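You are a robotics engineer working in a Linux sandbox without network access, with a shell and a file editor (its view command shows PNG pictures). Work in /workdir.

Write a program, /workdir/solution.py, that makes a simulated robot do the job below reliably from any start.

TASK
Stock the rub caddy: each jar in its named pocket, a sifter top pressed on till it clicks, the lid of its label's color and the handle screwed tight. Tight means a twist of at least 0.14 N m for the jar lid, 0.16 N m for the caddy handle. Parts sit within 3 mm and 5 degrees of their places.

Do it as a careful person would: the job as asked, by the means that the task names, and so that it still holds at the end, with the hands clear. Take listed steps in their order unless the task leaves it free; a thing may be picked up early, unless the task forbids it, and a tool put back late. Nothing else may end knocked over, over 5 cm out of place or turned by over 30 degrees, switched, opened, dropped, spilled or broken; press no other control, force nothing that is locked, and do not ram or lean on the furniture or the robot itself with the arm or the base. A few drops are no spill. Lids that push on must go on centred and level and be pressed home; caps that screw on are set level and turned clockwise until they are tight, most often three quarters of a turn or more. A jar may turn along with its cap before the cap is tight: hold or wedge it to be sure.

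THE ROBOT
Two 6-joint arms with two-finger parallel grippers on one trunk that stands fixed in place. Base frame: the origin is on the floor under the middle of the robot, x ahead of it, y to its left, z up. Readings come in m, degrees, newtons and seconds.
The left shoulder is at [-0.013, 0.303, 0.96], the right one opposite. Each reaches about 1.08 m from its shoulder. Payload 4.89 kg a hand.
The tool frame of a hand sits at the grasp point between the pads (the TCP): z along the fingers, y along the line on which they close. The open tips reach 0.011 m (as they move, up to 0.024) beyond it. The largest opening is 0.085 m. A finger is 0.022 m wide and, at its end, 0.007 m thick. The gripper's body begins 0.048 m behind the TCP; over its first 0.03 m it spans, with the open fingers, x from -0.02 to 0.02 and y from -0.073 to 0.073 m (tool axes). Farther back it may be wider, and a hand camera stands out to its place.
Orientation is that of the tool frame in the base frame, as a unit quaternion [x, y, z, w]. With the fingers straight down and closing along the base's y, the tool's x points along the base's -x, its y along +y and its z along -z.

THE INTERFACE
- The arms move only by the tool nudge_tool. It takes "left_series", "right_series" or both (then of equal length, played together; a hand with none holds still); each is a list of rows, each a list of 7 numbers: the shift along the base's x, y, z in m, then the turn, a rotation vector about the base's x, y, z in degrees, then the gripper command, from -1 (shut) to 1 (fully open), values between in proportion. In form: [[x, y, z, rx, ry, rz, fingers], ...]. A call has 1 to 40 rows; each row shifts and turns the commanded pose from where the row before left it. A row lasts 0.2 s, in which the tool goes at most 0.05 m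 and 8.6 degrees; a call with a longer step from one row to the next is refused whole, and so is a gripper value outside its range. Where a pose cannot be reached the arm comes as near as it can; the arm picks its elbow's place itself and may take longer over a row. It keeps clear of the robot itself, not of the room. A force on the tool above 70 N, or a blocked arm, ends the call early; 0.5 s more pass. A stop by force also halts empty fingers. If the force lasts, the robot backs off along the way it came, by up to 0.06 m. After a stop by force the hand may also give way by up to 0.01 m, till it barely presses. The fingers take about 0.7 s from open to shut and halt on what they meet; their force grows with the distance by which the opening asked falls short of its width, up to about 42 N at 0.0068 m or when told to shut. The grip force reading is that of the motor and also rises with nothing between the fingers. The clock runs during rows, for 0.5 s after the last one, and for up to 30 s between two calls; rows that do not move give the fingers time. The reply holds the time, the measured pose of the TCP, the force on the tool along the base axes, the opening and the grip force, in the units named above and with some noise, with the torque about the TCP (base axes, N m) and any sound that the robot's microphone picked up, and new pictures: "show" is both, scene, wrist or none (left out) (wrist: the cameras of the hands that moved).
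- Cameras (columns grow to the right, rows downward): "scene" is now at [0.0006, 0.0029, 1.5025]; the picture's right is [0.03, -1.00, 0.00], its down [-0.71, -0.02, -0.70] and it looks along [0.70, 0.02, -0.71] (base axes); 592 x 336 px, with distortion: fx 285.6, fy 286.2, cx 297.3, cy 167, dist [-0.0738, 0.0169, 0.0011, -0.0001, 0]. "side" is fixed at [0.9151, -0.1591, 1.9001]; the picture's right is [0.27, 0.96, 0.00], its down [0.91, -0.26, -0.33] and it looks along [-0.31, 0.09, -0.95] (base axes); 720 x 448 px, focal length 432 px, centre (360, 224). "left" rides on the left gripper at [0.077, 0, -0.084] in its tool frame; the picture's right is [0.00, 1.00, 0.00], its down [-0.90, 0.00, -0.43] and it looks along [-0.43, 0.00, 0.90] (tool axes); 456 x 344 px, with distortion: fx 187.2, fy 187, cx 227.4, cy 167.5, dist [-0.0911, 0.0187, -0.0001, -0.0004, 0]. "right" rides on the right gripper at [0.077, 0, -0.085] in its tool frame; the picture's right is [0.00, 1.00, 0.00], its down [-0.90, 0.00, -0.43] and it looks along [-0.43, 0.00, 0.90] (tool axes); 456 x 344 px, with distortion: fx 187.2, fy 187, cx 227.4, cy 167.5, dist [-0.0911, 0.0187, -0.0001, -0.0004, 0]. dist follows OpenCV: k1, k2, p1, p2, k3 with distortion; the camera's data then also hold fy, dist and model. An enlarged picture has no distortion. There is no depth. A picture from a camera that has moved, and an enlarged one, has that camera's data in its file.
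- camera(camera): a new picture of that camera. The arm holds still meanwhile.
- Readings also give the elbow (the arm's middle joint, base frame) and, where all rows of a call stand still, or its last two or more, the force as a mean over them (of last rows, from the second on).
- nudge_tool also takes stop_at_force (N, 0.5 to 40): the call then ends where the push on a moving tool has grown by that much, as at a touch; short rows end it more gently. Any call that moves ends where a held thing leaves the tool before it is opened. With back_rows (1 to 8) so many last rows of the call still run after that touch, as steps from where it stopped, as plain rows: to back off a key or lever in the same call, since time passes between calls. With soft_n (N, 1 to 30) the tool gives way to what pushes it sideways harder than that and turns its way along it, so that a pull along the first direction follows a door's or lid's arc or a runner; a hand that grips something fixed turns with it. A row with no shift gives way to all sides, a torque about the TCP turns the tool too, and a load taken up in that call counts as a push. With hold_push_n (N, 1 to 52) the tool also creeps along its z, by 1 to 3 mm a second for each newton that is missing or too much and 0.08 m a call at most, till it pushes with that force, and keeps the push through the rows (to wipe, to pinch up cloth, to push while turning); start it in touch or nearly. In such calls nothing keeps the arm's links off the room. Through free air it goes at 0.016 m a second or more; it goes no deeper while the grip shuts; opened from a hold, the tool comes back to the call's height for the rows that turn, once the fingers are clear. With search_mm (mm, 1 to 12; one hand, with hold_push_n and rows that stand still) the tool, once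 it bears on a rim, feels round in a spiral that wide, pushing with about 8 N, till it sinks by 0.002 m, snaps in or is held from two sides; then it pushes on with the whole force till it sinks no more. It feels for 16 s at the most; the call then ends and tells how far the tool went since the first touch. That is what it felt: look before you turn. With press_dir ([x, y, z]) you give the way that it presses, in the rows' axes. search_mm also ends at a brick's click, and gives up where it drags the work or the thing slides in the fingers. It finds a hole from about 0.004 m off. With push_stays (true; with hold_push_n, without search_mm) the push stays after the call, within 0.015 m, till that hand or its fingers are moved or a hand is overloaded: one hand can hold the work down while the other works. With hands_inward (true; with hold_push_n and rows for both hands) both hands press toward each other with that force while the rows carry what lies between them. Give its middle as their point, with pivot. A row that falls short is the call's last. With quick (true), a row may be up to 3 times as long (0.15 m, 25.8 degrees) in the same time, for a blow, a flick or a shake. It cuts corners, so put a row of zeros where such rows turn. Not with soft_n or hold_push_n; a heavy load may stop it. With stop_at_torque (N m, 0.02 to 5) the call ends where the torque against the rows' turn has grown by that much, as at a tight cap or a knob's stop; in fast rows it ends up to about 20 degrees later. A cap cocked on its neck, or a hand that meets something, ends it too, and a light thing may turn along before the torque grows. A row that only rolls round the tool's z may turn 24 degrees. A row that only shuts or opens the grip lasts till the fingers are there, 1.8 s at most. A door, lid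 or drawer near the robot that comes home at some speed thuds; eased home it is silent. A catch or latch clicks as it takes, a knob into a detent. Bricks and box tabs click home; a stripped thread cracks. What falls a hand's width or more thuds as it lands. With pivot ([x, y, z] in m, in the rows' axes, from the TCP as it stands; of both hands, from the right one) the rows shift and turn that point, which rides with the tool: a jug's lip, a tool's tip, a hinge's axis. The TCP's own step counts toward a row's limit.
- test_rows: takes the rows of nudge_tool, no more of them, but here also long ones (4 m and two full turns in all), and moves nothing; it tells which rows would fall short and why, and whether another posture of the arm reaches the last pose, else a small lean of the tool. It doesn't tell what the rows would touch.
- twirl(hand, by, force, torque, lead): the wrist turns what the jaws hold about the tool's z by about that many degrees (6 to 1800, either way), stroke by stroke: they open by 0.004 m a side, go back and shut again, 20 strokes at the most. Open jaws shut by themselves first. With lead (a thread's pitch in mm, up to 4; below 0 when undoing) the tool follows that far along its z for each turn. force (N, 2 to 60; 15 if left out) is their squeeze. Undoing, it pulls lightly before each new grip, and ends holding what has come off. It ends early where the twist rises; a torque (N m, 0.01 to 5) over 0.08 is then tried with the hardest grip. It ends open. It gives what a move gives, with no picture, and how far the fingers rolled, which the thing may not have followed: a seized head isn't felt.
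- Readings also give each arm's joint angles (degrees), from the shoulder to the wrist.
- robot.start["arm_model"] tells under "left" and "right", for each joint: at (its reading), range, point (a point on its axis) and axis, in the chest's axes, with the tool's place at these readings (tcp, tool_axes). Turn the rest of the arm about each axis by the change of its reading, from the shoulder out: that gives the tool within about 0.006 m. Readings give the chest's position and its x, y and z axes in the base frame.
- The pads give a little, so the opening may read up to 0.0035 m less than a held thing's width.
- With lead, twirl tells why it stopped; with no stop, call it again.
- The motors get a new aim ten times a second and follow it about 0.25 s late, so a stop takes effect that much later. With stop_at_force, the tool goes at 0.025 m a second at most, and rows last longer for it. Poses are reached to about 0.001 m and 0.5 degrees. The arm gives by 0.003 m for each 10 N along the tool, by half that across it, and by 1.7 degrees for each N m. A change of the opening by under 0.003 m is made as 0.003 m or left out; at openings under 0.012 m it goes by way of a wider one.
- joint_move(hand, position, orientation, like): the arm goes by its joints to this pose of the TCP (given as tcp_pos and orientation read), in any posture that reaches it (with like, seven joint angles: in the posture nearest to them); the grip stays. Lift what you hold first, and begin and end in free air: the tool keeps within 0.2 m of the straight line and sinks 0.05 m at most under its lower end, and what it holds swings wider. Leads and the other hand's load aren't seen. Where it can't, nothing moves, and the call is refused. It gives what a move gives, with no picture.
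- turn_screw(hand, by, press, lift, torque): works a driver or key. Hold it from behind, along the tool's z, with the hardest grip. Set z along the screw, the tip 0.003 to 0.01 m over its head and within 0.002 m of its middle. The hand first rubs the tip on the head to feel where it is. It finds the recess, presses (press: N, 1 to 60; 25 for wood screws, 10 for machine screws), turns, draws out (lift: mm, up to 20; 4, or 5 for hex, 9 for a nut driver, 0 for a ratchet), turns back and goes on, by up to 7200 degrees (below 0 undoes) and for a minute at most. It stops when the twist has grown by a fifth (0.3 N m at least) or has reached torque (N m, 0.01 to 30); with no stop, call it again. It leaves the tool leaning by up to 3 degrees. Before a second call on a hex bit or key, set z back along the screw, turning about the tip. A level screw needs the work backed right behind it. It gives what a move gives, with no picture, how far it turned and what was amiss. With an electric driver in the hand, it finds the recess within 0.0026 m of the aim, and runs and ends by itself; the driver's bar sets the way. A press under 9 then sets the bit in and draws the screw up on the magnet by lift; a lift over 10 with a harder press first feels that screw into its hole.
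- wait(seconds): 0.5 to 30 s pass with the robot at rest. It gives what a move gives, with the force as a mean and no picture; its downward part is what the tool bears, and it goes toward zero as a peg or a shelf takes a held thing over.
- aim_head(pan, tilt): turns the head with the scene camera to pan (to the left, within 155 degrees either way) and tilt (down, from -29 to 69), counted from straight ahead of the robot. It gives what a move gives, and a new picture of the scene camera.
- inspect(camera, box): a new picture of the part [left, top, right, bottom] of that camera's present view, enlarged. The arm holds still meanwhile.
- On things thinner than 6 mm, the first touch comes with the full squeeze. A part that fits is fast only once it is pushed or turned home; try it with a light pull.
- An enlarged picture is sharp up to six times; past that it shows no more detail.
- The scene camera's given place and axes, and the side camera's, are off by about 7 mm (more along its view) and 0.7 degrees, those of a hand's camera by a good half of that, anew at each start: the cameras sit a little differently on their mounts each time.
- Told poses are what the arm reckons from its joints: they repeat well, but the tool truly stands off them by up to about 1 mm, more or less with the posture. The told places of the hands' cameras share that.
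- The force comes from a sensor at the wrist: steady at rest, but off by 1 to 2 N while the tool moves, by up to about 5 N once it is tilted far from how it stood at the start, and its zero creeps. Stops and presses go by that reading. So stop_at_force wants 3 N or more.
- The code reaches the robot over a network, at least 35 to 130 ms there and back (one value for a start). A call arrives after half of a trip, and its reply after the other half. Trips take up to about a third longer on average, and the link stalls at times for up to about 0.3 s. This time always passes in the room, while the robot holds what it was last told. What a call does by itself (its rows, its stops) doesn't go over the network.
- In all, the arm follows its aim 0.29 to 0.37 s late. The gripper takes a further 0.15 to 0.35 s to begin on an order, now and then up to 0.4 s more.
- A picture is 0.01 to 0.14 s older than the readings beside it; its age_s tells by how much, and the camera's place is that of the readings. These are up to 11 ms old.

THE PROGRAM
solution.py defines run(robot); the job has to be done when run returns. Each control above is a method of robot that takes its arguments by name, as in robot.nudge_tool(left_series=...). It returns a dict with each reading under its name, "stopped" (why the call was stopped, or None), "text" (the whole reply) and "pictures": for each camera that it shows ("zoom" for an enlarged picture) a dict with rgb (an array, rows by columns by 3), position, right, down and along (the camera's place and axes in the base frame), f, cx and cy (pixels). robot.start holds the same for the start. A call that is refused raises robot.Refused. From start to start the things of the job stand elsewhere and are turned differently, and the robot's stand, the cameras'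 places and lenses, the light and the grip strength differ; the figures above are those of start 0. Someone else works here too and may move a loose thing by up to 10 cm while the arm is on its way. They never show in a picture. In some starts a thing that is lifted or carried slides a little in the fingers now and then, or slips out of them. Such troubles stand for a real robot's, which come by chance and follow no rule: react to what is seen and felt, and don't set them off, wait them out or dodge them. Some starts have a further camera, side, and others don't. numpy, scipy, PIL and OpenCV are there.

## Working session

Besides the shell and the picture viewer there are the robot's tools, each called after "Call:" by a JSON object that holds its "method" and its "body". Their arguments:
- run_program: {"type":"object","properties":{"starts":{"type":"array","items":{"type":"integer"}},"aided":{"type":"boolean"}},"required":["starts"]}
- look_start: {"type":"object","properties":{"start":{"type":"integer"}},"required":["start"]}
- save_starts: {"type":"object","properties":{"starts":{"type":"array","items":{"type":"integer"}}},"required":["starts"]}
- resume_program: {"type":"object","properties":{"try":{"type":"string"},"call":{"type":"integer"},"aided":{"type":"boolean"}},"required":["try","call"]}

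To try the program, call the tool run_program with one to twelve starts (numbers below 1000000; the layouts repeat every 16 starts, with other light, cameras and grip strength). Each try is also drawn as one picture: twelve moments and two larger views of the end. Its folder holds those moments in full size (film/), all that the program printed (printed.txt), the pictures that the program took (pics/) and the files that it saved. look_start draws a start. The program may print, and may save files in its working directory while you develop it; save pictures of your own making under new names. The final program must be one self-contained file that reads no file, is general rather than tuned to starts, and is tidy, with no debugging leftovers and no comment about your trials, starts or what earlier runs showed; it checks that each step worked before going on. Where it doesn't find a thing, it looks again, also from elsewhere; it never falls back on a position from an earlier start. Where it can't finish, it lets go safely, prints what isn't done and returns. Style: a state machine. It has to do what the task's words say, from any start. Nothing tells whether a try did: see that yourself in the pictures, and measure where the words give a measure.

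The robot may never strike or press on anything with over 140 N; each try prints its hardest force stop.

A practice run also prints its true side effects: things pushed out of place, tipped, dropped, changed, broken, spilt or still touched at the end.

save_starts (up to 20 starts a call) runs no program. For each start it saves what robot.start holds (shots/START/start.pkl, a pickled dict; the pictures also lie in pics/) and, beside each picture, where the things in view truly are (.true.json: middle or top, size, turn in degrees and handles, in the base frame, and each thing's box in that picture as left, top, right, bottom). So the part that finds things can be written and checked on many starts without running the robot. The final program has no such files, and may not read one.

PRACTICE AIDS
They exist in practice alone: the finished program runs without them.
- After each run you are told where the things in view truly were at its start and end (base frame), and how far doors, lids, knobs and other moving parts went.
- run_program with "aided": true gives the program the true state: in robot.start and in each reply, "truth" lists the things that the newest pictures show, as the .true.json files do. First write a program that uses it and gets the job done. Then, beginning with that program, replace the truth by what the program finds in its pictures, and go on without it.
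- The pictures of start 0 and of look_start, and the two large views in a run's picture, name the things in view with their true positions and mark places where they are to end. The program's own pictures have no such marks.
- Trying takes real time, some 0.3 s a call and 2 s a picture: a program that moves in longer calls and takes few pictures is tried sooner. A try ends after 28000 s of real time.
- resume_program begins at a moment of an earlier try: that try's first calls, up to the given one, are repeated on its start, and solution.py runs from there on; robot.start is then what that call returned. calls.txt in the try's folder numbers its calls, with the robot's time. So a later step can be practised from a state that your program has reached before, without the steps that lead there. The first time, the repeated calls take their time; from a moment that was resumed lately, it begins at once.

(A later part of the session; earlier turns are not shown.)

```bash
cd /workdir/runs; for r in 036_start4000 036_start4004 036_start4005 037_start4008 038_start4012 036_start4001 038_start4011; do echo == $r; grep calibrate $r/out.txt | cut -c1-200; sed -n '/measure .*handle/,$p' $r/out.txt | cut -c1-170; done
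```

```text
== 036_start4000
  e003 c19 calibrate 1.6s: caddy  [ 890. -101.  910.] y270 p0.0 r0 s0.89 err [-0.6 -0.7  0. ] dy 0.0 tilt 0 [ 1.6  1.3  7.3  2.   2.4 -0.8]
  e006 c63 calibrate 1.6s: caddy  [ 890. -100.  910.] y270 p0.0 r0 s0.92 err [-0.9  0.5  0. ] dy 0.3 tilt 0 [-2.2 -0.5  7.  -3.3  7.4 -2.3]
  e072 c446 measure 0.2s: handle  [ 805. -167.  926.] y88 p90.0 r0 s0.99 err [-0.2 -1.5  0.8] dy 0.0 tilt 90
  e073 c454 measure_grip 0.4s: handle  [ 897. -100.  973.] y0 p0.8 r0 s0.99 err [-0.7 -0.7 -0.1] dy 0.0 tilt 1 d [0.1 0.1 1.3]
  e074 c456 measure_caddy 0.4s: caddy  [ 890. -101.  911.] y270 p0.0 r0 s0.81 err [-0.3 -0.6  0.8] dy -0.1 tilt 0
[  784 s] the handle: stopped 13.3 mm above its seat
  e075 c464 measure_grip 0.4s: handle  [ 896. -100.  974.] y0 p-0.7 r0 s0.99 err [ 0.1 -0.3  0.1] dy 0.0 tilt 1 d [ 0.4  0.3 -0.4]
  e076 c466 measure_caddy 0.6s: caddy  [ 890. -101.  911.] y270 p0.0 r0 s0.81 err [-0.3 -0.7  0.6] dy -0.2 tilt 0
[  996 s] the handle: tight at 0.26 N m
  e077 c553 measure_seated 0.1s: handle  [ 897. -101.  947.] y270 p0.0 r0 s0.88 err [ 0.  -0.7  0.2] dy 0.0 tilt 0
[  998 s] the handle: done
[ 1005 s] the caddy is stocked
== 036_start4004
  e003 c19 calibrate 1.4s: caddy  [915. -90. 910.] y90 p0.0 r0 s0.81 err [ 0.5 -2.1  0. ] dy 0.0 tilt 0 [-1.2 -6.3  5.7 -7.5 -2.2  7.9]
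  e006 c61 calibrate 1.8s: caddy  [914. -89. 910.] y91 p0.0 r0 s0.80 err [-0.3 -1.   0. ] dy 0.6 tilt 0 [-3.7 -6.2  1.8 -4.2  5.9 -7. ]
  e071 c432 measure 0.2s: handle  [ 672. -293.  925.] y187 p90.0 r0 s1.00 err [-0.2 -1.9  0. ] dy 0.0 tilt 90
  e072 c438 measure_grip 0.2s: handle  [ 801. -215.  964.] y110 p-90.2 r0 s1.00 err [ 0.6 -2.8 -0.7] dy 0.0 tilt 91 d [0.3 0.2 0.5]
  e073 c444 any_gone 0.1s: False
  e074 c446 measure 0.2s: handle  [ 805. -213.  924.] y110 p-90.0 r0 s1.00 err [-0.4 -1.7  0.3] dy 0.0 tilt 90
  e075 c454 measure_grip 0.2s: handle  [909. -91. 974.] y0 p-0.5 r0 s1.00 err [ 1.4 -2.5 -1. ] dy 0.0 tilt 1 d [-0.  -0.1  1. ]
  e076 c456 measure_caddy 1.4s: caddy  [916. -90. 908.] y90 p0.0 r0 s0.71 err [ 1.6 -1.9 -1.6] dy -0.2 tilt 0
[  736 s] the handle: stopped 14.5 mm above its seat
  e077 c462 measure_grip 0.2s: handle  [908. -89. 974.] y0 p0.3 r0 s1.00 err [ 1.  -1.8 -0.5] dy 0.0 tilt 1 d [ 0.1 -0.6 -0.2]
  e078 c464 measure_caddy 1.8s: caddy  [915. -90. 909.] y90 p0.0 r0 s0.74 err [ 1.4 -2.  -1.5] dy 0.0 tilt 0
[  945 s] the handle: tight at 0.30 N m
  e079 c555 measure_seated 0.1s: handle  [908. -89. 946.] y90 p0.0 r0 s1.00 err [ 0.9 -2.4 -0.8] dy 0.0 tilt 0
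[  946 s] the handle: done
[  954 s] the caddy is stocked
== 036_start4005
  e003 c19 calibrate 1.7s: caddy  [842. -52. 910.] y270 p0.0 r0 s0.86 err [ 0.6 -2.4  0. ] dy 0.2 tilt 0 [-3.5  1.1  4.1  6.1  0.2 -5.2]
  e006 c58 calibrate 1.6s: caddy  [840. -50. 910.] y270 p0.0 r0 s0.82 err [-1.1  0.2  0. ] dy -0.2 tilt 0 [-2.   1.9  0.7 -2.4  2.2 11.9]
  e076 c463 measure 0.3s: handle  [ 707. -350.  925.] y-28 p90.0 r0 s0.88 err [-0.4  0.5  0.3] dy 0.0 tilt 90
  e077 c471 measure_grip 0.3s: handle  [849. -55. 974.] y0 p-0.4 r0 s0.88 err [ 1.5 -2.8  0.7] dy 0.0 tilt 0 d [-1.2 -1.3  0.5]
  e078 c473 measure_caddy 0.5s: caddy  [841. -52. 911.] y270 p0.0 r0 s0.73 err [ 0.4 -3.4  1.3] dy 0.5 tilt 0
[  754 s] the handle: stopped 13.7 mm above its seat
  e079 c481 measure_grip 0.3s: handle  [849. -53. 974.] y0 p0.1 r0 s0.88 err [ 1.4 -2.9  0.4] dy 0.0 tilt 0 d [ 0.4  0.4 -0.1]
  e080 c483 measure_caddy 0.4s: caddy  [842. -52. 911.] y270 p0.0 r0 s0.76 err [ 0.6 -3.2  1.2] dy 0.5 tilt 0
[ 1008 s] the handle: tight at 0.25 N m
  e081 c601 measure_seated 0.1s: handle  [848. -52. 947.] y270 p0.0 r0 s0.94 err [ 0.3 -3.3  0.9] dy 0.0 tilt 0
[ 1010 s] the handle: done
[ 1017 s] the caddy is stocked
== 037_start4008
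  e003 c19 calibrate 1.8s: caddy  [617. 614. 910.] y314 p0.0 r0 s0.87 err [-1.  -1.5  0. ] dy 0.0 tilt 0 [-4.9  3.5 -1.6 -7.8  0.5  2.3]
  e077 c396 measure 0.3s: handle  [569. 417. 927.] y313 p90.0 r0 s1.00 err [-0.  -0.4  1.9] dy 0.0 tilt 90
  e078 c404 measure_grip 0.2s: handle  [623. 620. 974.] y44 p-1.5 r0 s1.00 err [ 0.5  1.  -0.6] dy 0.0 tilt 0 d [-1.9 -0.3  1.2]
  e079 c406 measure_caddy 0.5s: caddy  [617. 614. 911.] y314 p0.0 r0 s0.81 err [-0.9 -1.8  0.6] dy -0.2 tilt 0
[  646 s] the handle: stopped 13.2 mm above its seat
  e080 c414 measure_grip 0.3s: handle  [623. 619. 974.] y44 p0.9 r0 s1.00 err [ 0.   0.5 -0.3] dy 0.0 tilt 2 d [ 0.  -0.2 -0.1]
  e081 c416 measure_caddy 0.4s: caddy  [617. 614. 911.] y314 p0.0 r0 s0.81 err [-0.9 -1.8  0.8] dy -0.2 tilt 0
[  653 s] the handle: stopped 12.9 mm above its seat
  e082 c424 measure_grip 0.3s: handle  [622. 619. 974.] y44 p-0.2 r0 s1.00 err [-0.1  0.5  0.2] dy 0.0 tilt 0 d [ 0.5  0.2 -0.6]
  e083 c426 measure_caddy 0.5s: caddy  [617. 614. 910.] y314 p0.0 r0 s0.79 err [-0.7 -1.5  0.4] dy -0.1 tilt 0
[  855 s] the handle: tight at 0.27 N m
  e084 c511 measure_seated 0.1s: handle  [623. 620. 947.] y314 p0.0 r0 s0.69 err [-0.4 -0.6  0.6] dy 0.0 tilt 0
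[  856 s] the handle: done
[  863 s] the caddy is stocked
== 038_start4012
  e003 c19 calibrate 1.2s: caddy  [ 920. -149.  910.] y89 p0.0 r0 s0.82 err [-0.8 -0.5  0. ] dy 0.1 tilt 0 [-1.6 -4.7  9.9 -0.1  0.8 -5.6]
  e068 c428 measure 0.2s: handle  [ 645. -352.  925.] y118 p90.0 r0 s1.00 err [-0.7  0.7  0.4] dy 0.0 tilt 90
  e069 c436 measure_grip 0.3s: handle  [ 915. -150.  973.] y-1 p0.2 r0 s1.00 err [ 0.4 -0.4 -1.1] dy 0.0 tilt 0 d [0.1 0.  0.4]
  e070 c438 measure_caddy 1.8s: caddy  [ 921. -149.  908.] y88 p0.0 r0 s0.75 err [ 1.9 -1.1 -1.6] dy 1.0 tilt 0
[  657 s] the handle: stopped 14.8 mm above its seat
  e071 c446 measure_grip 0.2s: handle  [ 913. -149.  974.] y-1 p-0.6 r0 s1.00 err [-0.5 -0.9 -0.7] dy 0.0 tilt 1 d [-0.1  0.1 -0.2]
  e072 c448 measure_caddy 1.8s: caddy  [ 921. -149.  908.] y88 p0.0 r0 s0.71 err [ 2.  -1.  -1.6] dy 1.0 tilt 0
[  664 s] the handle: stopped 14.9 mm above its seat
  e073 c454 measure_grip 0.3s: handle  [ 913. -149.  974.] y-1 p0.0 r0 s1.00 err [ 0.2 -1.1 -0.9] dy 0.0 tilt 0 d [ 0.4  0.3 -0.1]
  e074 c456 measure_caddy 1.5s: caddy  [ 921. -149.  908.] y88 p0.0 r0 s0.72 err [ 1.8 -0.9 -1.7] dy 1.0 tilt 0
[  672 s] the handle: stopped 15.0 mm above its seat
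  e075 c464 measure_grip 0.2s: handle  [ 913. -149.  974.] y-1 p0.2 r0 s1.00 err [ 0.2 -0.9 -0.5] dy 0.0 tilt 0 d [ 0.  -0.4 -0.1]
  e076 c466 measure_caddy 0.4s: caddy  [ 921. -149.  908.] y88 p0.0 r0 s0.71 err [ 1.9 -1.2 -1.8] dy 1.0 tilt 0
[  679 s] the handle: stopped 15.1 mm above its seat
  e077 c474 measure_grip 0.2s: handle  [ 913. -148.  973.] y-1 p-0.3 r0 s1.00 err [-0.3 -0.5 -1.2] dy 0.0 tilt 1 d [ 0.1 -0.4  0. ]
  e078 c476 measure_caddy 0.4s: caddy  [ 921. -149.  908.] y88 p0.0 r0 s0.74 err [ 2.1 -1.2 -1.9] dy 1.1 tilt 0
[  686 s] the handle: stopped 15.1 mm above its seat
  e079 c484 measure_grip 0.2s: handle  [ 913. -149.  974.] y-1 p-0.1 r0 s1.00 err [-0.2 -0.7 -0.7] dy 0.0 tilt 1 d [-0.1 -0.4 -0.2]
  e080 c486 measure_caddy 1.7s: caddy  [ 921. -149.  908.] y88 p0.0 r0 s0.67 err [ 2.  -1.4 -1.7] dy 1.0 tilt 0
[  899 s] the handle: tight at 0.39 N m
  e081 c579 measure_seated 0.1s: handle  [ 913. -149.  945.] y88 p0.0 r0 s0.89 err [ 0.4 -1.1 -1.2] dy 0.0 tilt 0
[  900 s] the handle: done
[  907 s] the caddy is stocked
== 036_start4001
  e003 c19 calibrate 1.6s: caddy  [584. 587. 910.] y315 p0.0 r0 s0.85 err [-0.8 -0.9  0. ] dy -0.1 tilt 0 [ 2.6 -2.9 -4.7 -2.1  0.   7.8]
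  e068 c390 measure 0.3s: handle  [411. 325. 914.] y-97 p84.2 r0 s0.97 err [ 1.  -0.7  0.5] dy 0.0 tilt 84
  e069 c392 any_gone 0.1s: False
  e070 c394 measure 0.2s: handle  [411. 325. 914.] y-96 p83.1 r0 s0.95 err [ 0.9 -0.1  1.6] dy 0.0 tilt 84
  e071 c402 measure_grip 0.2s: handle  [592. 594. 972.] y45 p-1.8 r0 s0.95 err [ 2.1  1.3 -1. ] dy 0.0 tilt 1 d [-0.8 -0.9  2.3]
  e072 c404 measure_caddy 0.3s: caddy  [585. 588. 910.] y315 p0.0 r0 s0.81 err [-0.3 -0.1 -0.1] dy -0.4 tilt 0
[  846 s] the handle: tight at 0.29 N m
  e073 c493 measure_seated 0.1s: handle  [590. 594. 946.] y315 p0.0 r0 s0.86 err [ 0.7 -0.1 -0.5] dy 0.0 tilt 0
[  847 s] the handle: done
[  854 s] the caddy is stocked
== 038_start4011
  e003 c19 calibrate 1.1s: caddy  [ 936. -184.  910.] y87 p0.0 r0 s0.78 err [0.8 0.4 0. ] dy 0.3 tilt 0 [ 0.9 -0.7  3.6  1.8  4.4  0.8]
  e068 c431 measure 0.2s: handle  [ 726. -181.  924.] y-34 p90.0 r0 s0.76 err [ 0.   1.2 -1.1] dy 0.0 tilt 90
  e069 c439 measure_grip 3.1s: handle  [ 929. -184.  974.] y-3 p1.3 r0 s0.76 err [ 0.8  0.7 -0.7] dy 0.0 tilt 1 d [-1.1 -0.   1.1]
  e070 c441 measure_caddy 0.3s: caddy  [ 938. -183.  909.] y87 p0.0 r0 s0.72 err [ 2.2  0.8 -0.7] dy 0.1 tilt 0
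[  933 s] the handle: tight at 0.25 N m
  e071 c602 measure_seated 0.1s: handle  [ 933. -182.  946.] y87 p0.0 r0 s0.93 err [ 0.5  1.8 -0.6] dy 0.0 tilt 0
[  934 s] the handle: done
[  941 s] the caddy is stocked
```

```bash
cd /workdir/dev; cat src/c_eyes.py
```

```text
BLOB_AREAS = {"jar": (0.0001, 0.003), "lid": (0.0005, 0.004), "sifter": (0.0002, 0.003)}       # least and most, in square metres
SLIDES = list(itertools.product((0.0, 0.008, 0.016, 0.024), (0.0, -5.0, 5.0, -10.0, 10.0)))     # how far a held part may have sunk and swung


def caddy_places(view, count=3):
    """Where the view shows a bar of pale wood of the caddy's size on a darker ground, the likeliest first."""
    cell, height = 0.006, COUNTER + 0.7 * CADDY_SIZE[2]
    xs, ys = np.arange(-0.3, 1.4, cell), np.arange(-1.3, 1.3, cell)
    ground = np.stack([*np.meshgrid(xs, ys), np.full((len(ys), len(xs)), height)], axis=-1)
    pixels = view.project(ground)
    in_view = (view.sample(view.blind, pixels, 1) == 0) & (view.depth(ground) > 0.05)
    wood = view.sample(view.map("wood"), pixels) * in_view
    shifts = cell * np.stack(np.meshgrid(np.arange(-42, 43), np.arange(-42, 43)), axis=-1)
    yaws, merits = np.arange(0.0, 180.0, 4.0), []
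    for yaw in yaws:
        beyond = (abs(shifts @ turn(yaw)[:2, :2]) - CADDY_SIZE[:2] / 2).max(axis=-1)
        inside, around = beyond < 0, (beyond > 0.02) & (beyond < 0.055)
        merits.append(cv2.filter2D(wood, -1, inside / inside.sum() - 1.5 * around / around.sum(), borderType=cv2.BORDER_CONSTANT))
    best, turned, places = np.max(merits, axis=0), np.argmax(merits, axis=0), []
    while len(places) < count and best.max() > 0.12:
        row, column = np.unravel_index(best.argmax(), best.shape)
        places.append(Thing("caddy", np.array([xs[column], ys[row], COUNTER]), yaws[turned[row, column]], score=float(best.max())))
        cv2.circle(best, (int(column), int(row)), 25, 0, -1)
    return places


def caddy_either_way(view, guess):
    """Fit the caddy, whichever way round it stands, to a view whose camera may be well off its told place."""
    caddy = max((fit([view], replace(guess, yaw=guess.yaw + flip), (0.03, 0.01, 6.0, 0.0), 0.04, np.arange(-9.0, 10.0, 3.0))
                 for flip in (0.0, 180.0)), key=lambda thing: thing.score)
    sight = caddy.middle - view.position
    return replace(caddy, at=caddy.at + sight * (COUNTER - caddy.at[2]) / sight[2])


def zoom_box(picture, at, radius, shift=np.zeros(3)):
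    """The part of a camera's picture that shows a ball of this radius; the camera sits off its told place by shift."""
    local = np.array([(at - picture["position"]) @ picture[key] for key in ("right", "down", "along")]) - shift
    depth = max(local[2], 0.03)
    flat = np.clip(local[:2] / depth, -1.5, 1.5)
    k1, k2 = (0.0, 0.0) if picture.get("dist") is None else picture["dist"][:2]
    centre = [picture["cx"], picture["cy"]] + picture["f"] * flat * (1 + k1 * (flat @ flat) + k2 * (flat @ flat) ** 2)
    size = np.array(picture["rgb"].shape[1::-1])
    half = size / 2 * np.clip(2 * radius * math.sqrt(1 + flat @ flat) * picture["f"] / depth / size[1], 1 / 6, 0.9)
    centre = np.clip(centre, half, size - half)
    return [int(edge) for edge in np.r_[np.ceil(centre - half), np.floor(centre + half)]]


def word_likeness(view, thing, corner, along, down):
    """How much the print on a rectangle of the thing looks like each of the names; all 0 if like none."""
    columns, rows = np.meshgrid(np.linspace(0, 1, 160), np.linspace(0, 1, 48))
    pixels = view.project(thing.point(corner + columns[..., None] * along + rows[..., None] * down))
    if view.sample(view.blind, pixels, 1).any():
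        return np.zeros(len(NAMES))
    colours = view.sample(view.rgb, pixels)
    paper = np.median(np.vstack([colours[0], colours[-1]]), axis=0)

    def cropped(ink):
        rows, columns = (np.flatnonzero(ink.max(axis=axis) > 0.5 * np.percentile(ink, 98)) for axis in (1, 0))
        ink = cv2.resize(ink[rows[0]:rows[-1] + 1, columns[0]:columns[-1] + 1], (96, 24), interpolation=cv2.INTER_AREA)
        return cv2.GaussianBlur(ink, (0, 0), 1.6).ravel()

    seen = cropped(np.linalg.norm(colours - paper, axis=2) + 1e-6 * columns.astype(np.float32))
    printed = [cv2.putText(np.zeros((90, 420), np.float32), name, (10, 65), cv2.FONT_HERSHEY_SIMPLEX, 2.2, 1.0, 8) for name in NAMES]
    likenesses = np.array([np.corrcoef(seen, cropped(word))[0, 1] for word in printed])
    return likenesses * (likenesses.max() > 0.4)


def read_tag(view, caddy, pocket):
    half, (near, far) = NAME_HALF_LENGTH - 0.0015, NAME_ACROSS
    corner = np.array([POCKET_ALONG[pocket] - half, far - 0.0015, CADDY_SIZE[2]])
    return word_likeness(view, caddy, corner, np.array([2 * half, 0.0, 0.0]), np.array([0.0, near - far + 0.003, 0.0]))


def read_label(view, jar):
    """How much the first word on the jar's labels looks like each of the names."""
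    likenesses, half = np.zeros(len(NAMES)), LABEL_HALF_WIDTH - 0.001
    sight = view.position - jar.middle
    for yaw in (0, 90, 180, 270):
        frontal = jar.axes @ heading(yaw) @ sight / np.linalg.norm(sight)
        if frontal > 0.3:
            corner = LABEL_OUT * heading(yaw) + half * heading(yaw - 90) + 0.066 * UP
            likenesses += frontal * word_likeness(view, jar, corner, 2 * half * heading(yaw + 90), -0.016 * UP)
    return likenesses


def blobs(view, mask, least, most):
    """The pixels of each blob of the mask whose area, were it on the counter, lies between least and most."""
    mask = cv2.morphologyEx((mask & (view.blind == 0)).astype(np.uint8), cv2.MORPH_CLOSE, np.ones((3, 3), np.uint8))
    count, labels, stats, centres = cv2.connectedComponentsWithStats(mask)
    for label in range(1, count):
        place = view.drop(centres[label], COUNTER + 0.02)
        if least < stats[label, cv2.CC_STAT_AREA] * (view.depth(place) / view.f) ** 2 < most and flat_distance(place, view.position) < 0.5:
            yield np.argwhere(labels == label)[:, ::-1].astype(float)


def centred(kind, middle, yaw, pitch, colour=""):
    thing = Thing(kind, middle, yaw, pitch, colour)
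    return replace(thing, at=middle - thing.axes[:, 2] * thing.length / 2)


def turned_over(thing):
    """The thing in the same place, with its ends swapped."""
    return replace(thing, at=thing.point(thing.length * UP), yaw=thing.yaw + 180.0, pitch=wrap(180.0 - thing.pitch))


def handle_guesses(view):
    brown = view.map("brown") > 0.5
    wide = cv2.getStructuringElement(cv2.MORPH_ELLIPSE, (round(0.045 * view.f / (view.position[2] - COUNTER)),) * 2)
    furniture = cv2.morphologyEx(cv2.medianBlur(brown.astype(np.uint8), 5), cv2.MORPH_OPEN, wide)
    for pixels in blobs(view, brown & (cv2.dilate(furniture, np.ones((5, 5), np.uint8)) == 0), 0.0005, 0.005):
        points = view.drop(pixels, COUNTER + HANDLE_RADIUS)
        middle = points.mean(axis=0)
        axis = np.linalg.svd(points - middle, full_matrices=False)[2][0]
        low, high = np.percentile((points - middle) @ axis, [0.5, 99.5])
        places = [(low + high) / 2] if high - low > 0.122 else [low + HANDLE_LENGTH / 2, high - HANDLE_LENGTH / 2]
        if 0.04 < high - low < 0.16:
            yield [centred("handle", middle + place * axis, bearing(axis) + flip, 90.0) for place in places for flip in (0, 180)]


def guesses(view, kind, colour, caddy, fallen):
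    """For each blob that may be such a part, the ways in which the part could stand there or could have fallen there."""
    if kind == "handle":
        yield from handle_guesses(view)
        return
    blank = Thing(kind, np.zeros(3))
    for pixels in blobs(view, view.map(colour or "white") > 0.5, *BLOB_AREAS[kind]):
        def place(height):
            return view.drop(pixels.mean(axis=0), COUNTER + height)
        away = bearing(place(0.0) - view.position)
        if kind == "jar":
            yield [Thing(kind, place(LABEL_MIDDLE) - LABEL_MIDDLE * UP + 0.02 * heading(away), away, colour=colour)]
        else:
            upright, on_caddy = (centred(kind, place(ground + blank.length / 2), away, 0.0, colour) for ground in (0.0, CADDY_SIZE[2]))
            on_edge = centred(kind, place(blank.radius), away, 90.0, colour)
            yield [upright] + ([on_edge] + [on_caddy] * bool(caddy.gap(on_caddy.at) < 0.005) if fallen else [])


def settle(view, guess, reach, rough=False):
    """Fit a loose part that rests on the counter. A rough guess is tried in all its turns."""
    turns = (0.0,)
    if guess.kind == "sifter" and guess.upright:
        turns = HOLE_TURNS
    elif rough and guess.kind == "jar":
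        turns = np.arange(-45.0, 45.0, 15.0)
    elif rough and guess.lying and guess.kind != "handle":
        turns = np.arange(-90.0, 90.0, 15.0)
    leeway = (0.01, 0.004 if guess.lying else 0.002, 0.0 if guess.kind == "lid" and not guess.lying else 30.0)
    level = centred(guess.kind, guess.middle, guess.yaw, 90.0 * round(guess.pitch / 90), guess.colour)
    thing = fit([view], level, (*leeway, 0.0), reach, turns)
    if thing.lying and thing.score < 0.75:
        thing = max(thing, fit([view], guess, (*leeway, 4.0), reach, turns), key=lambda way: way.score)
    if thing.lying and thing.kind != "handle":
        # Another thing may pass for a part on its side, the more so if that may lean.
        thing.score *= 0.9 - 0.015 * abs(abs(thing.pitch) - 90)
    return thing


def right_way_round(view, thing):
    """The thing; a cap is turned over if the view shows its hollow where its top should be, or the other way round."""
    sight = view.position - thing.middle
    facing = thing.axes[:, 2] @ sight / np.linalg.norm(sight)
    if thing.kind not in CAPS or abs(facing) < 0.35:
        return thing

    def brightness(radius):
        return view.sample(view.rgb, view.project(thing.point(ring(radius, thing.length * (facing > 0))))).mean(axis=-1) + 0.01

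    if thing.kind == "lid":
        shows_top = np.median(brightness(LID_RADIUS - 0.006) / brightness(LID_RADIUS - 0.002)) > 0.85
    else:
        shows_top = abs(np.fft.fft(np.log(brightness(HOLE_RING)))[6]) > 4.0          # six holes stand in this ring
    return thing if shows_top == (facing > 0) else settle(view, turned_over(thing), 0.003)


def label_poses(view, pixels, colour):
    """The ways in which a jar would lie if this blob were one of its labels, four for each slant of the label."""
    hull = cv2.convexHull(pixels.astype(np.float32))
    outlines = (cv2.approxPolyDP(hull, share * cv2.arcLength(hull, True), True) for share in (0.015, 0.03, 0.05, 0.08))
    corners = next((outline for outline in outlines if len(outline) == 4), None)
    if corners is None:
        return
    square = LABEL_HALF_WIDTH * np.array([(-1, -1, 0), (1, -1, 0), (1, 1, 0), (-1, 1, 0)], float)
    lens = np.array([[view.f, 0, view.centre[0]], [0, view.f, view.centre[1]], [0, 0, 1]])
    for swing, shift in zip(*cv2.solvePnPGeneric(square, corners.astype(float), lens, None, flags=cv2.SOLVEPNP_IPPE)[1:3]):
        if np.isfinite(swing).all() and np.isfinite(shift).all():
            middle, axes = view.position + view.axes @ shift.ravel(), view.axes @ cv2.Rodrigues(swing)[0]
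            out = axes[:, 2] * np.sign(axes[:, 2] @ (view.position - middle))
            ups = [(up, bearing(-up), math.degrees(math.acos(np.clip(up[2], -1, 1)))) for up in (*axes.T[:2], *-axes.T[:2])]
            yield [Thing("jar", middle - LABEL_OUT * out - LABEL_MIDDLE * up, yaw, pitch, colour, spin=bearing(out @ turn(yaw, pitch)))
                   for up, yaw, pitch in ups]


def fallen_jars(view, colour):
    """Jars in any pose that the labels of this colour in a close view bear out. The print tells which end is the top."""
    middle = np.array(view.blind.shape[::-1]) / 2
    labels = blobs(view, view.map(colour) > 0.5, *BLOB_AREAS["jar"])
    for pixels in sorted(labels, key=lambda pixels: np.linalg.norm(pixels.mean(axis=0) - middle))[:3]:
        for ways in label_poses(view, pixels, colour):
            guess = max(ways, key=lambda way: read_label(view, way).max())
            jar = fit([view], guess, (0.008, 0.008, 8.0, 8.0), 0.003, pivot=LABEL_MIDDLE * UP, spin_leeway=8.0)
            if abs(jar.pitch - 90.0) < 15.0:
                level = replace(jar, pitch=90.0, spin=45.0 * round(jar.spin / 45.0))
                level.at = jar.point(LABEL_MIDDLE * UP) - LABEL_MIDDLE * level.axes[:, 2]
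                level = fit([view], level, (0.008, 0.008, 8.0, 0.0), 0.005, pivot=LABEL_MIDDLE * UP)
                jar = level if level.score > jar.score - 0.03 else jar
            jar.score *= min(0.9, 0.6 + 0.3 * read_label(view, jar).max())
            if -0.012 < height_of(jar) < CADDY_SIZE[2] + 0.01:
                yield grounded(view, jar, 0.008)


def grounded(view, thing, within):
    """The thing, moved along the line of sight till it rests on the counter, if it all but does."""
    sight, height = thing.middle - view.position, height_of(thing)
    return replace(thing, at=thing.at - sight * height / sight[2]) if abs(height) < within else thing


def fill(view, thing):
    """The share of the thing's coloured faces that shows their colour; None if too little of them is in view."""
    patches = [patch for patch in shown(view, thing) if patch.colour != "dark"]
    corners = [thing.point(patch.points) for patch in patches]
    whole = sum(cv2.contourArea(cv2.convexHull(view.project(points).astype(np.float32))) for points in corners)
    mask = (view.paint(corners) > 0) & (view.blind == 0)
    return float(view.map(patches[0].colour)[mask].mean()) if mask.sum() > max(40, 0.6 * whole) else None


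def alike(thing, other):
    """Whether these are two sightings of one part."""
    return ((thing.kind, thing.colour) == (other.kind, other.colour) and np.linalg.norm(thing.middle - other.middle) < 0.006
            and (thing.kind in CAPS or abs(wrap(thing.yaw - other.yaw, 90.0)) < 6 and thing.lying == other.lying))


def best_of(found, wanted, views, fixed):
    """The best borne out of the found parts, as many of each (kind, colour) as are wanted."""
    def merit(thing):
        shares = [share for share in (fill(view.towards(thing, found + fixed), thing) for view in views) if share is not None]
        return thing.score * min(1.0, np.mean(shares or [0.5]) / 0.55)

    chosen = []
    for worth, _, thing in sorted(((merit(thing), -index, thing) for index, thing in enumerate(found)), reverse=True):
        same = [other for other in chosen if (other.kind, other.colour) == (thing.kind, thing.colour)]
        if worth > 0.4 and len(same) < wanted.count((thing.kind, thing.colour)) and all(other.gap(thing.middle) > 0.003 for other in chosen):
            chosen.append(thing)
    return chosen


class Eyes:
    """Takes the pictures and finds the things in them."""

    def __init__(self, robot):
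        self.robot = robot
        self.mounts = {}                 # for each hand, how its camera sits off its told place
        self.lenses = {}                 # for each hand, a whole picture and the tool's pose at that time
        self.tag_words = np.zeros((len(POCKET_ALONG), len(NAMES)))
        self.jar_words = {colour: np.zeros(len(NAMES)) for colour in COLOURS}

    def pocket_name(self, pocket):
        return NAMES[linear_sum_assignment(-self.tag_words)[1][pocket]]

    def pocket_colour(self, pocket):
        """The colour of the label that bears this pocket's name."""
        colours = linear_sum_assignment(-np.array([self.jar_words[colour] for colour in COLOURS]).T)[1]
        return COLOURS[colours[NAMES.index(self.pocket_name(pocket))]]

    # ------------------------------------------------------------------ pictures

    def look(self, hand, at=None, radius=0.0):
        """A view of the hand's camera, enlarged round a point if one is given, and blind to the hand itself."""
        tool, axes = hand.measured()
        mount = self.mounts.get(hand.side, np.zeros(6))
        if at is None:
            picture = self.robot.camera(camera=hand.side)["pictures"][hand.side]
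            self.lenses[hand.side] = picture, tool, axes
        else:
            whole, tool_then, axes_then = self.lenses[hand.side]
            box = zoom_box(whole, tool_then + axes_then @ ((at - tool) @ axes), radius, mount[:3])
            picture = self.robot.inspect(camera=hand.side, box=box)["pictures"]["zoom"]
        view = View(picture, mount)
        view.paint([tool + hull @ axes.T for hull in hand_hulls(hand.width + 0.003)], view.blind, 0.001)
        return view

    # ------------------------------------------------------------------ the caddy

    def caddy_from_head(self):
        """The things that the head camera may take for the caddy, each fitted to an enlarged picture."""
        picture = self.robot.camera(camera="scene")["pictures"]["scene"]
        seen = []
        for place in caddy_places(View(picture)):
            if 0.35 < flat_distance(place.at, np.zeros(3)) < 1.25:
                close = self.robot.inspect(camera="scene", box=zoom_box(picture, place.middle, 0.16))["pictures"]["zoom"]
                seen.append(caddy_either_way(View(close), place))
                if seen[-1].score > 0.5:
                    break
        return seen

    def caddy_near(self, hand, guess):
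        """The caddy, if the hand's camera shows it near the guess; else None."""
        view = self.look(hand)
        places = [guess] + [place for place in caddy_places(view, 2) if flat_distance(place.at, guess.at) < 0.15]
        for place in places:
            caddy = caddy_either_way(view, place)
            if caddy.score > 0.4:
                return caddy
        return None

    def look_along(self, hand, caddy, hide):
        """A whole view, and close views of the two halves of the caddy."""
        views = [self.look(hand)] + [self.look(hand, caddy.point([along, 0.0, 0.025]), 0.075) for along in (-0.095, 0.095)]
        return [view.without(hide) for view in views]

    def calibrate(self, side, views, guess):
        """Fit the caddy and the camera's mount to views from several poses; the caddy, or None if it is not there."""
        wide = views[::3]
        caddy = fit(wide, guess, (0.02, 0.0, 5.0, 0.0), 0.03, (-3.0, 0.0, 3.0), mount_leeway=(0.006, 0.008))
        for view in views:
            view.remount(wide[0].mount)
        caddy = fit(views, caddy, (0.02, 0.0, 5.0, 0.0), 0.004, mount_leeway=(0.006, 0.008))
        if caddy.score < 0.55:
            return None
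        self.mounts[side] = views[0].mount
        for view in views:
            self.tag_words += [read_tag(view, caddy, pocket) for pocket in range(len(POCKET_ALONG))]
        return caddy

    def caddy_in(self, view, caddy):
        """The caddy where it was or, failing that, wherever the view shows it; None if it does not."""
        leeway = (0.01, 0.0, 3.0, 0.0)
        seen = fit([view], caddy, leeway, 0.012)
        if seen.score < 0.55:
            places = [replace(place, yaw=caddy.yaw + wrap(place.yaw - caddy.yaw, 180.0)) for place in caddy_places(view, 2)]
            seen = max([seen] + [fit([view], place, leeway, 0.03, np.arange(-9.0, 10.0, 3.0)) for place in places], key=lambda thing: thing.score)
        return seen if seen.score > 0.4 else None

    # ------------------------------------------------------------------ the loose parts

    def scan(self, hand, view, wanted, known, fixed, fallen):
        """The parts of the wanted (kind, colour) that the view shows. Each new one gets a close look.

        fixed lists the caddy and then what is seated in it.
        """
        found = []
        for kind, colour in sorted(set(wanted), key=lambda want: want[0] != "lid"):
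            # The caddy's tags and its shaded wood could be taken for a sifter or the handle, a seated jar for a loose one.
            for ways in guesses(view.without(fixed[1:] if colour else fixed), kind, colour, fixed[0], fallen):
                if any(thing.score > 0.8 and thing.gap(way.middle) < 0.003 and thing.kind != kind for thing in found for way in ways):
                    continue
                fits = [settle(view.towards(way, fixed), way, 0.012, rough=True) for way in ways]
                ways = [way for way in fits if way.score > 0.3] or (ways if fallen and kind == "jar" else [])
                if ways:
                    best = max(ways, key=lambda way: way.score)
                    same = [thing for thing in known + found if thing.score > 0.8 and alike(thing, best)]
                    found += same[:1] or self.close_look(hand, ways, fixed, 0.005, fallen)
        return found

    def close_look(self, hand, ways, others, reach, fallen):
        """The way in which a part lies, of those that are guessed, as a list that is empty if none is borne out."""
        best = max(ways, key=lambda way: way.score)
        view = self.look(hand, best.middle, max(0.042, 0.65 * best.length)).towards(best, others)
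        if best.kind != "jar":
            ways = [right_way_round(view, settle(view, way, reach)) for way in ways]
        else:
            ways = [fit([view], way, (0.008, 0.004, 8.0, 0.0), reach) if way.pitch else settle(view, way, reach) for way in ways]
            if best.pitch or fallen and not (ways[0].score > 0.85 and read_label(view, ways[0]).max() > 0.3):
                ways = [replace(ways[0], score=0.75 * ways[0].score), *fallen_jars(view, best.colour)]
        thing = max(ways, key=lambda way: way.score)
        thing.score *= min(1.0, (fill(view, thing) or 0.3) / 0.55)
        if thing.score < 0.45:
            return []
        if thing.kind == "jar":
            self.jar_words[thing.colour] += read_label(view, thing)
        return [thing if thing.kind == "handle" else grounded(view, thing, 0.0025)]

    def any_gone(self, hand, things, fixed):
        """Whether the hand's camera shows the place of any of the things empty."""
        view = self.look(hand)
        shares = [fill(view.towards(thing, things + fixed), thing) for thing in things if flat_distance(thing.at, view.position) < 0.3]
        return any(share is not None and share < 0.25 for share in shares)

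    def measure(self, hand, part, others, fallen):
        """The loose part as a close look shows it, or None if it is not there."""
        ways = [part, turned_over(part)] if part.kind == "handle" and part.lying else [part]
        return next(iter(self.close_look(hand, ways, others, 0.012, fallen)), None)

    # ------------------------------------------------------------------ held and seated parts

    def measure_grip(self, hand, held, grip):
        """The grip as the hand's camera shows it, or None."""
        tool, axes = hand.measured()
        pads = (tool + 0.012 * axes[:, 2] - held.at) @ held.axes * UP
        spots = [held.point(0.02 * UP), held.point(0.1 * UP)] if held.kind == "handle" else [held.middle]
        views = [self.look(hand, spot, 0.04 if held.kind in ("jar", "handle") else 0.03) for spot in spots]
        leeway = (0.003, 0.003, 30.0 if held.kind == "sifter" else 0.5, 5.0)
        turns = HOLE_TURNS if held.kind == "sifter" and held.upright else (0.0,)
        seen = replace(held, score=0.0)
        for sag, pitch in SLIDES[:1] if held.kind in CAPS else SLIDES:
            guess = replace(held, pitch=held.pitch + pitch)
            guess.at = held.point(pads) - guess.axes @ pads - sag * UP
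            seen = max(seen, fit(views, guess, leeway, 0.008, turns, pads), key=lambda thing: thing.score)
            if seen.score > (0.85 if held.kind == "jar" else 0.75):
                break
        if seen.score < (0.6 if held.kind == "jar" else 0.45):
            return None
        return replace(grip, offset=(seen.at - tool) @ axes, lean=grip.lean + held.pitch - seen.pitch)

    def measure_caddy(self, hand, caddy, near, hide):
        """The caddy as it is seen round the point near, or None."""
        whole = self.look(hand).without(hide)
        seen = self.caddy_in(whole, caddy)
        if seen is None:
            return None
        close = self.look(hand, seen.point((near - caddy.at) @ caddy.axes), 0.06).without(hide)
        return fit([whole, close], seen, (0.003, 0.0015, 1.0, 0.0), 0.003)

    def measure_seated(self, hand, seat, others):
        """The part that should be at seat, as it is seen; None if it is not there. A cap may sit askew."""
        view = self.look(hand, seat.middle, max(0.04, 0.55 * seat.length)).towards(seat, others)
        leeway = (0.003, 0.002, {"jar": 3.0, "sifter": 30.0}.get(seat.kind, 0.0))
        turns = HOLE_TURNS if seat.kind == "sifter" else (0.0,)
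        seen = fit([view], seat, (*leeway, 0.0), 0.008, turns)
        if seat.kind in CAPS and seen.score < 0.9:
            askew = max((fit([view], replace(seat, yaw=hand.pose.yaw, pitch=pitch), (*leeway, 5.0), 0.008, turns)
                         for pitch in (-8.0, 8.0)), key=lambda thing: thing.score)
            seen = askew if askew.score > seen.score + 0.15 else seen
        return seen if seen.score > 0.45 else None
```

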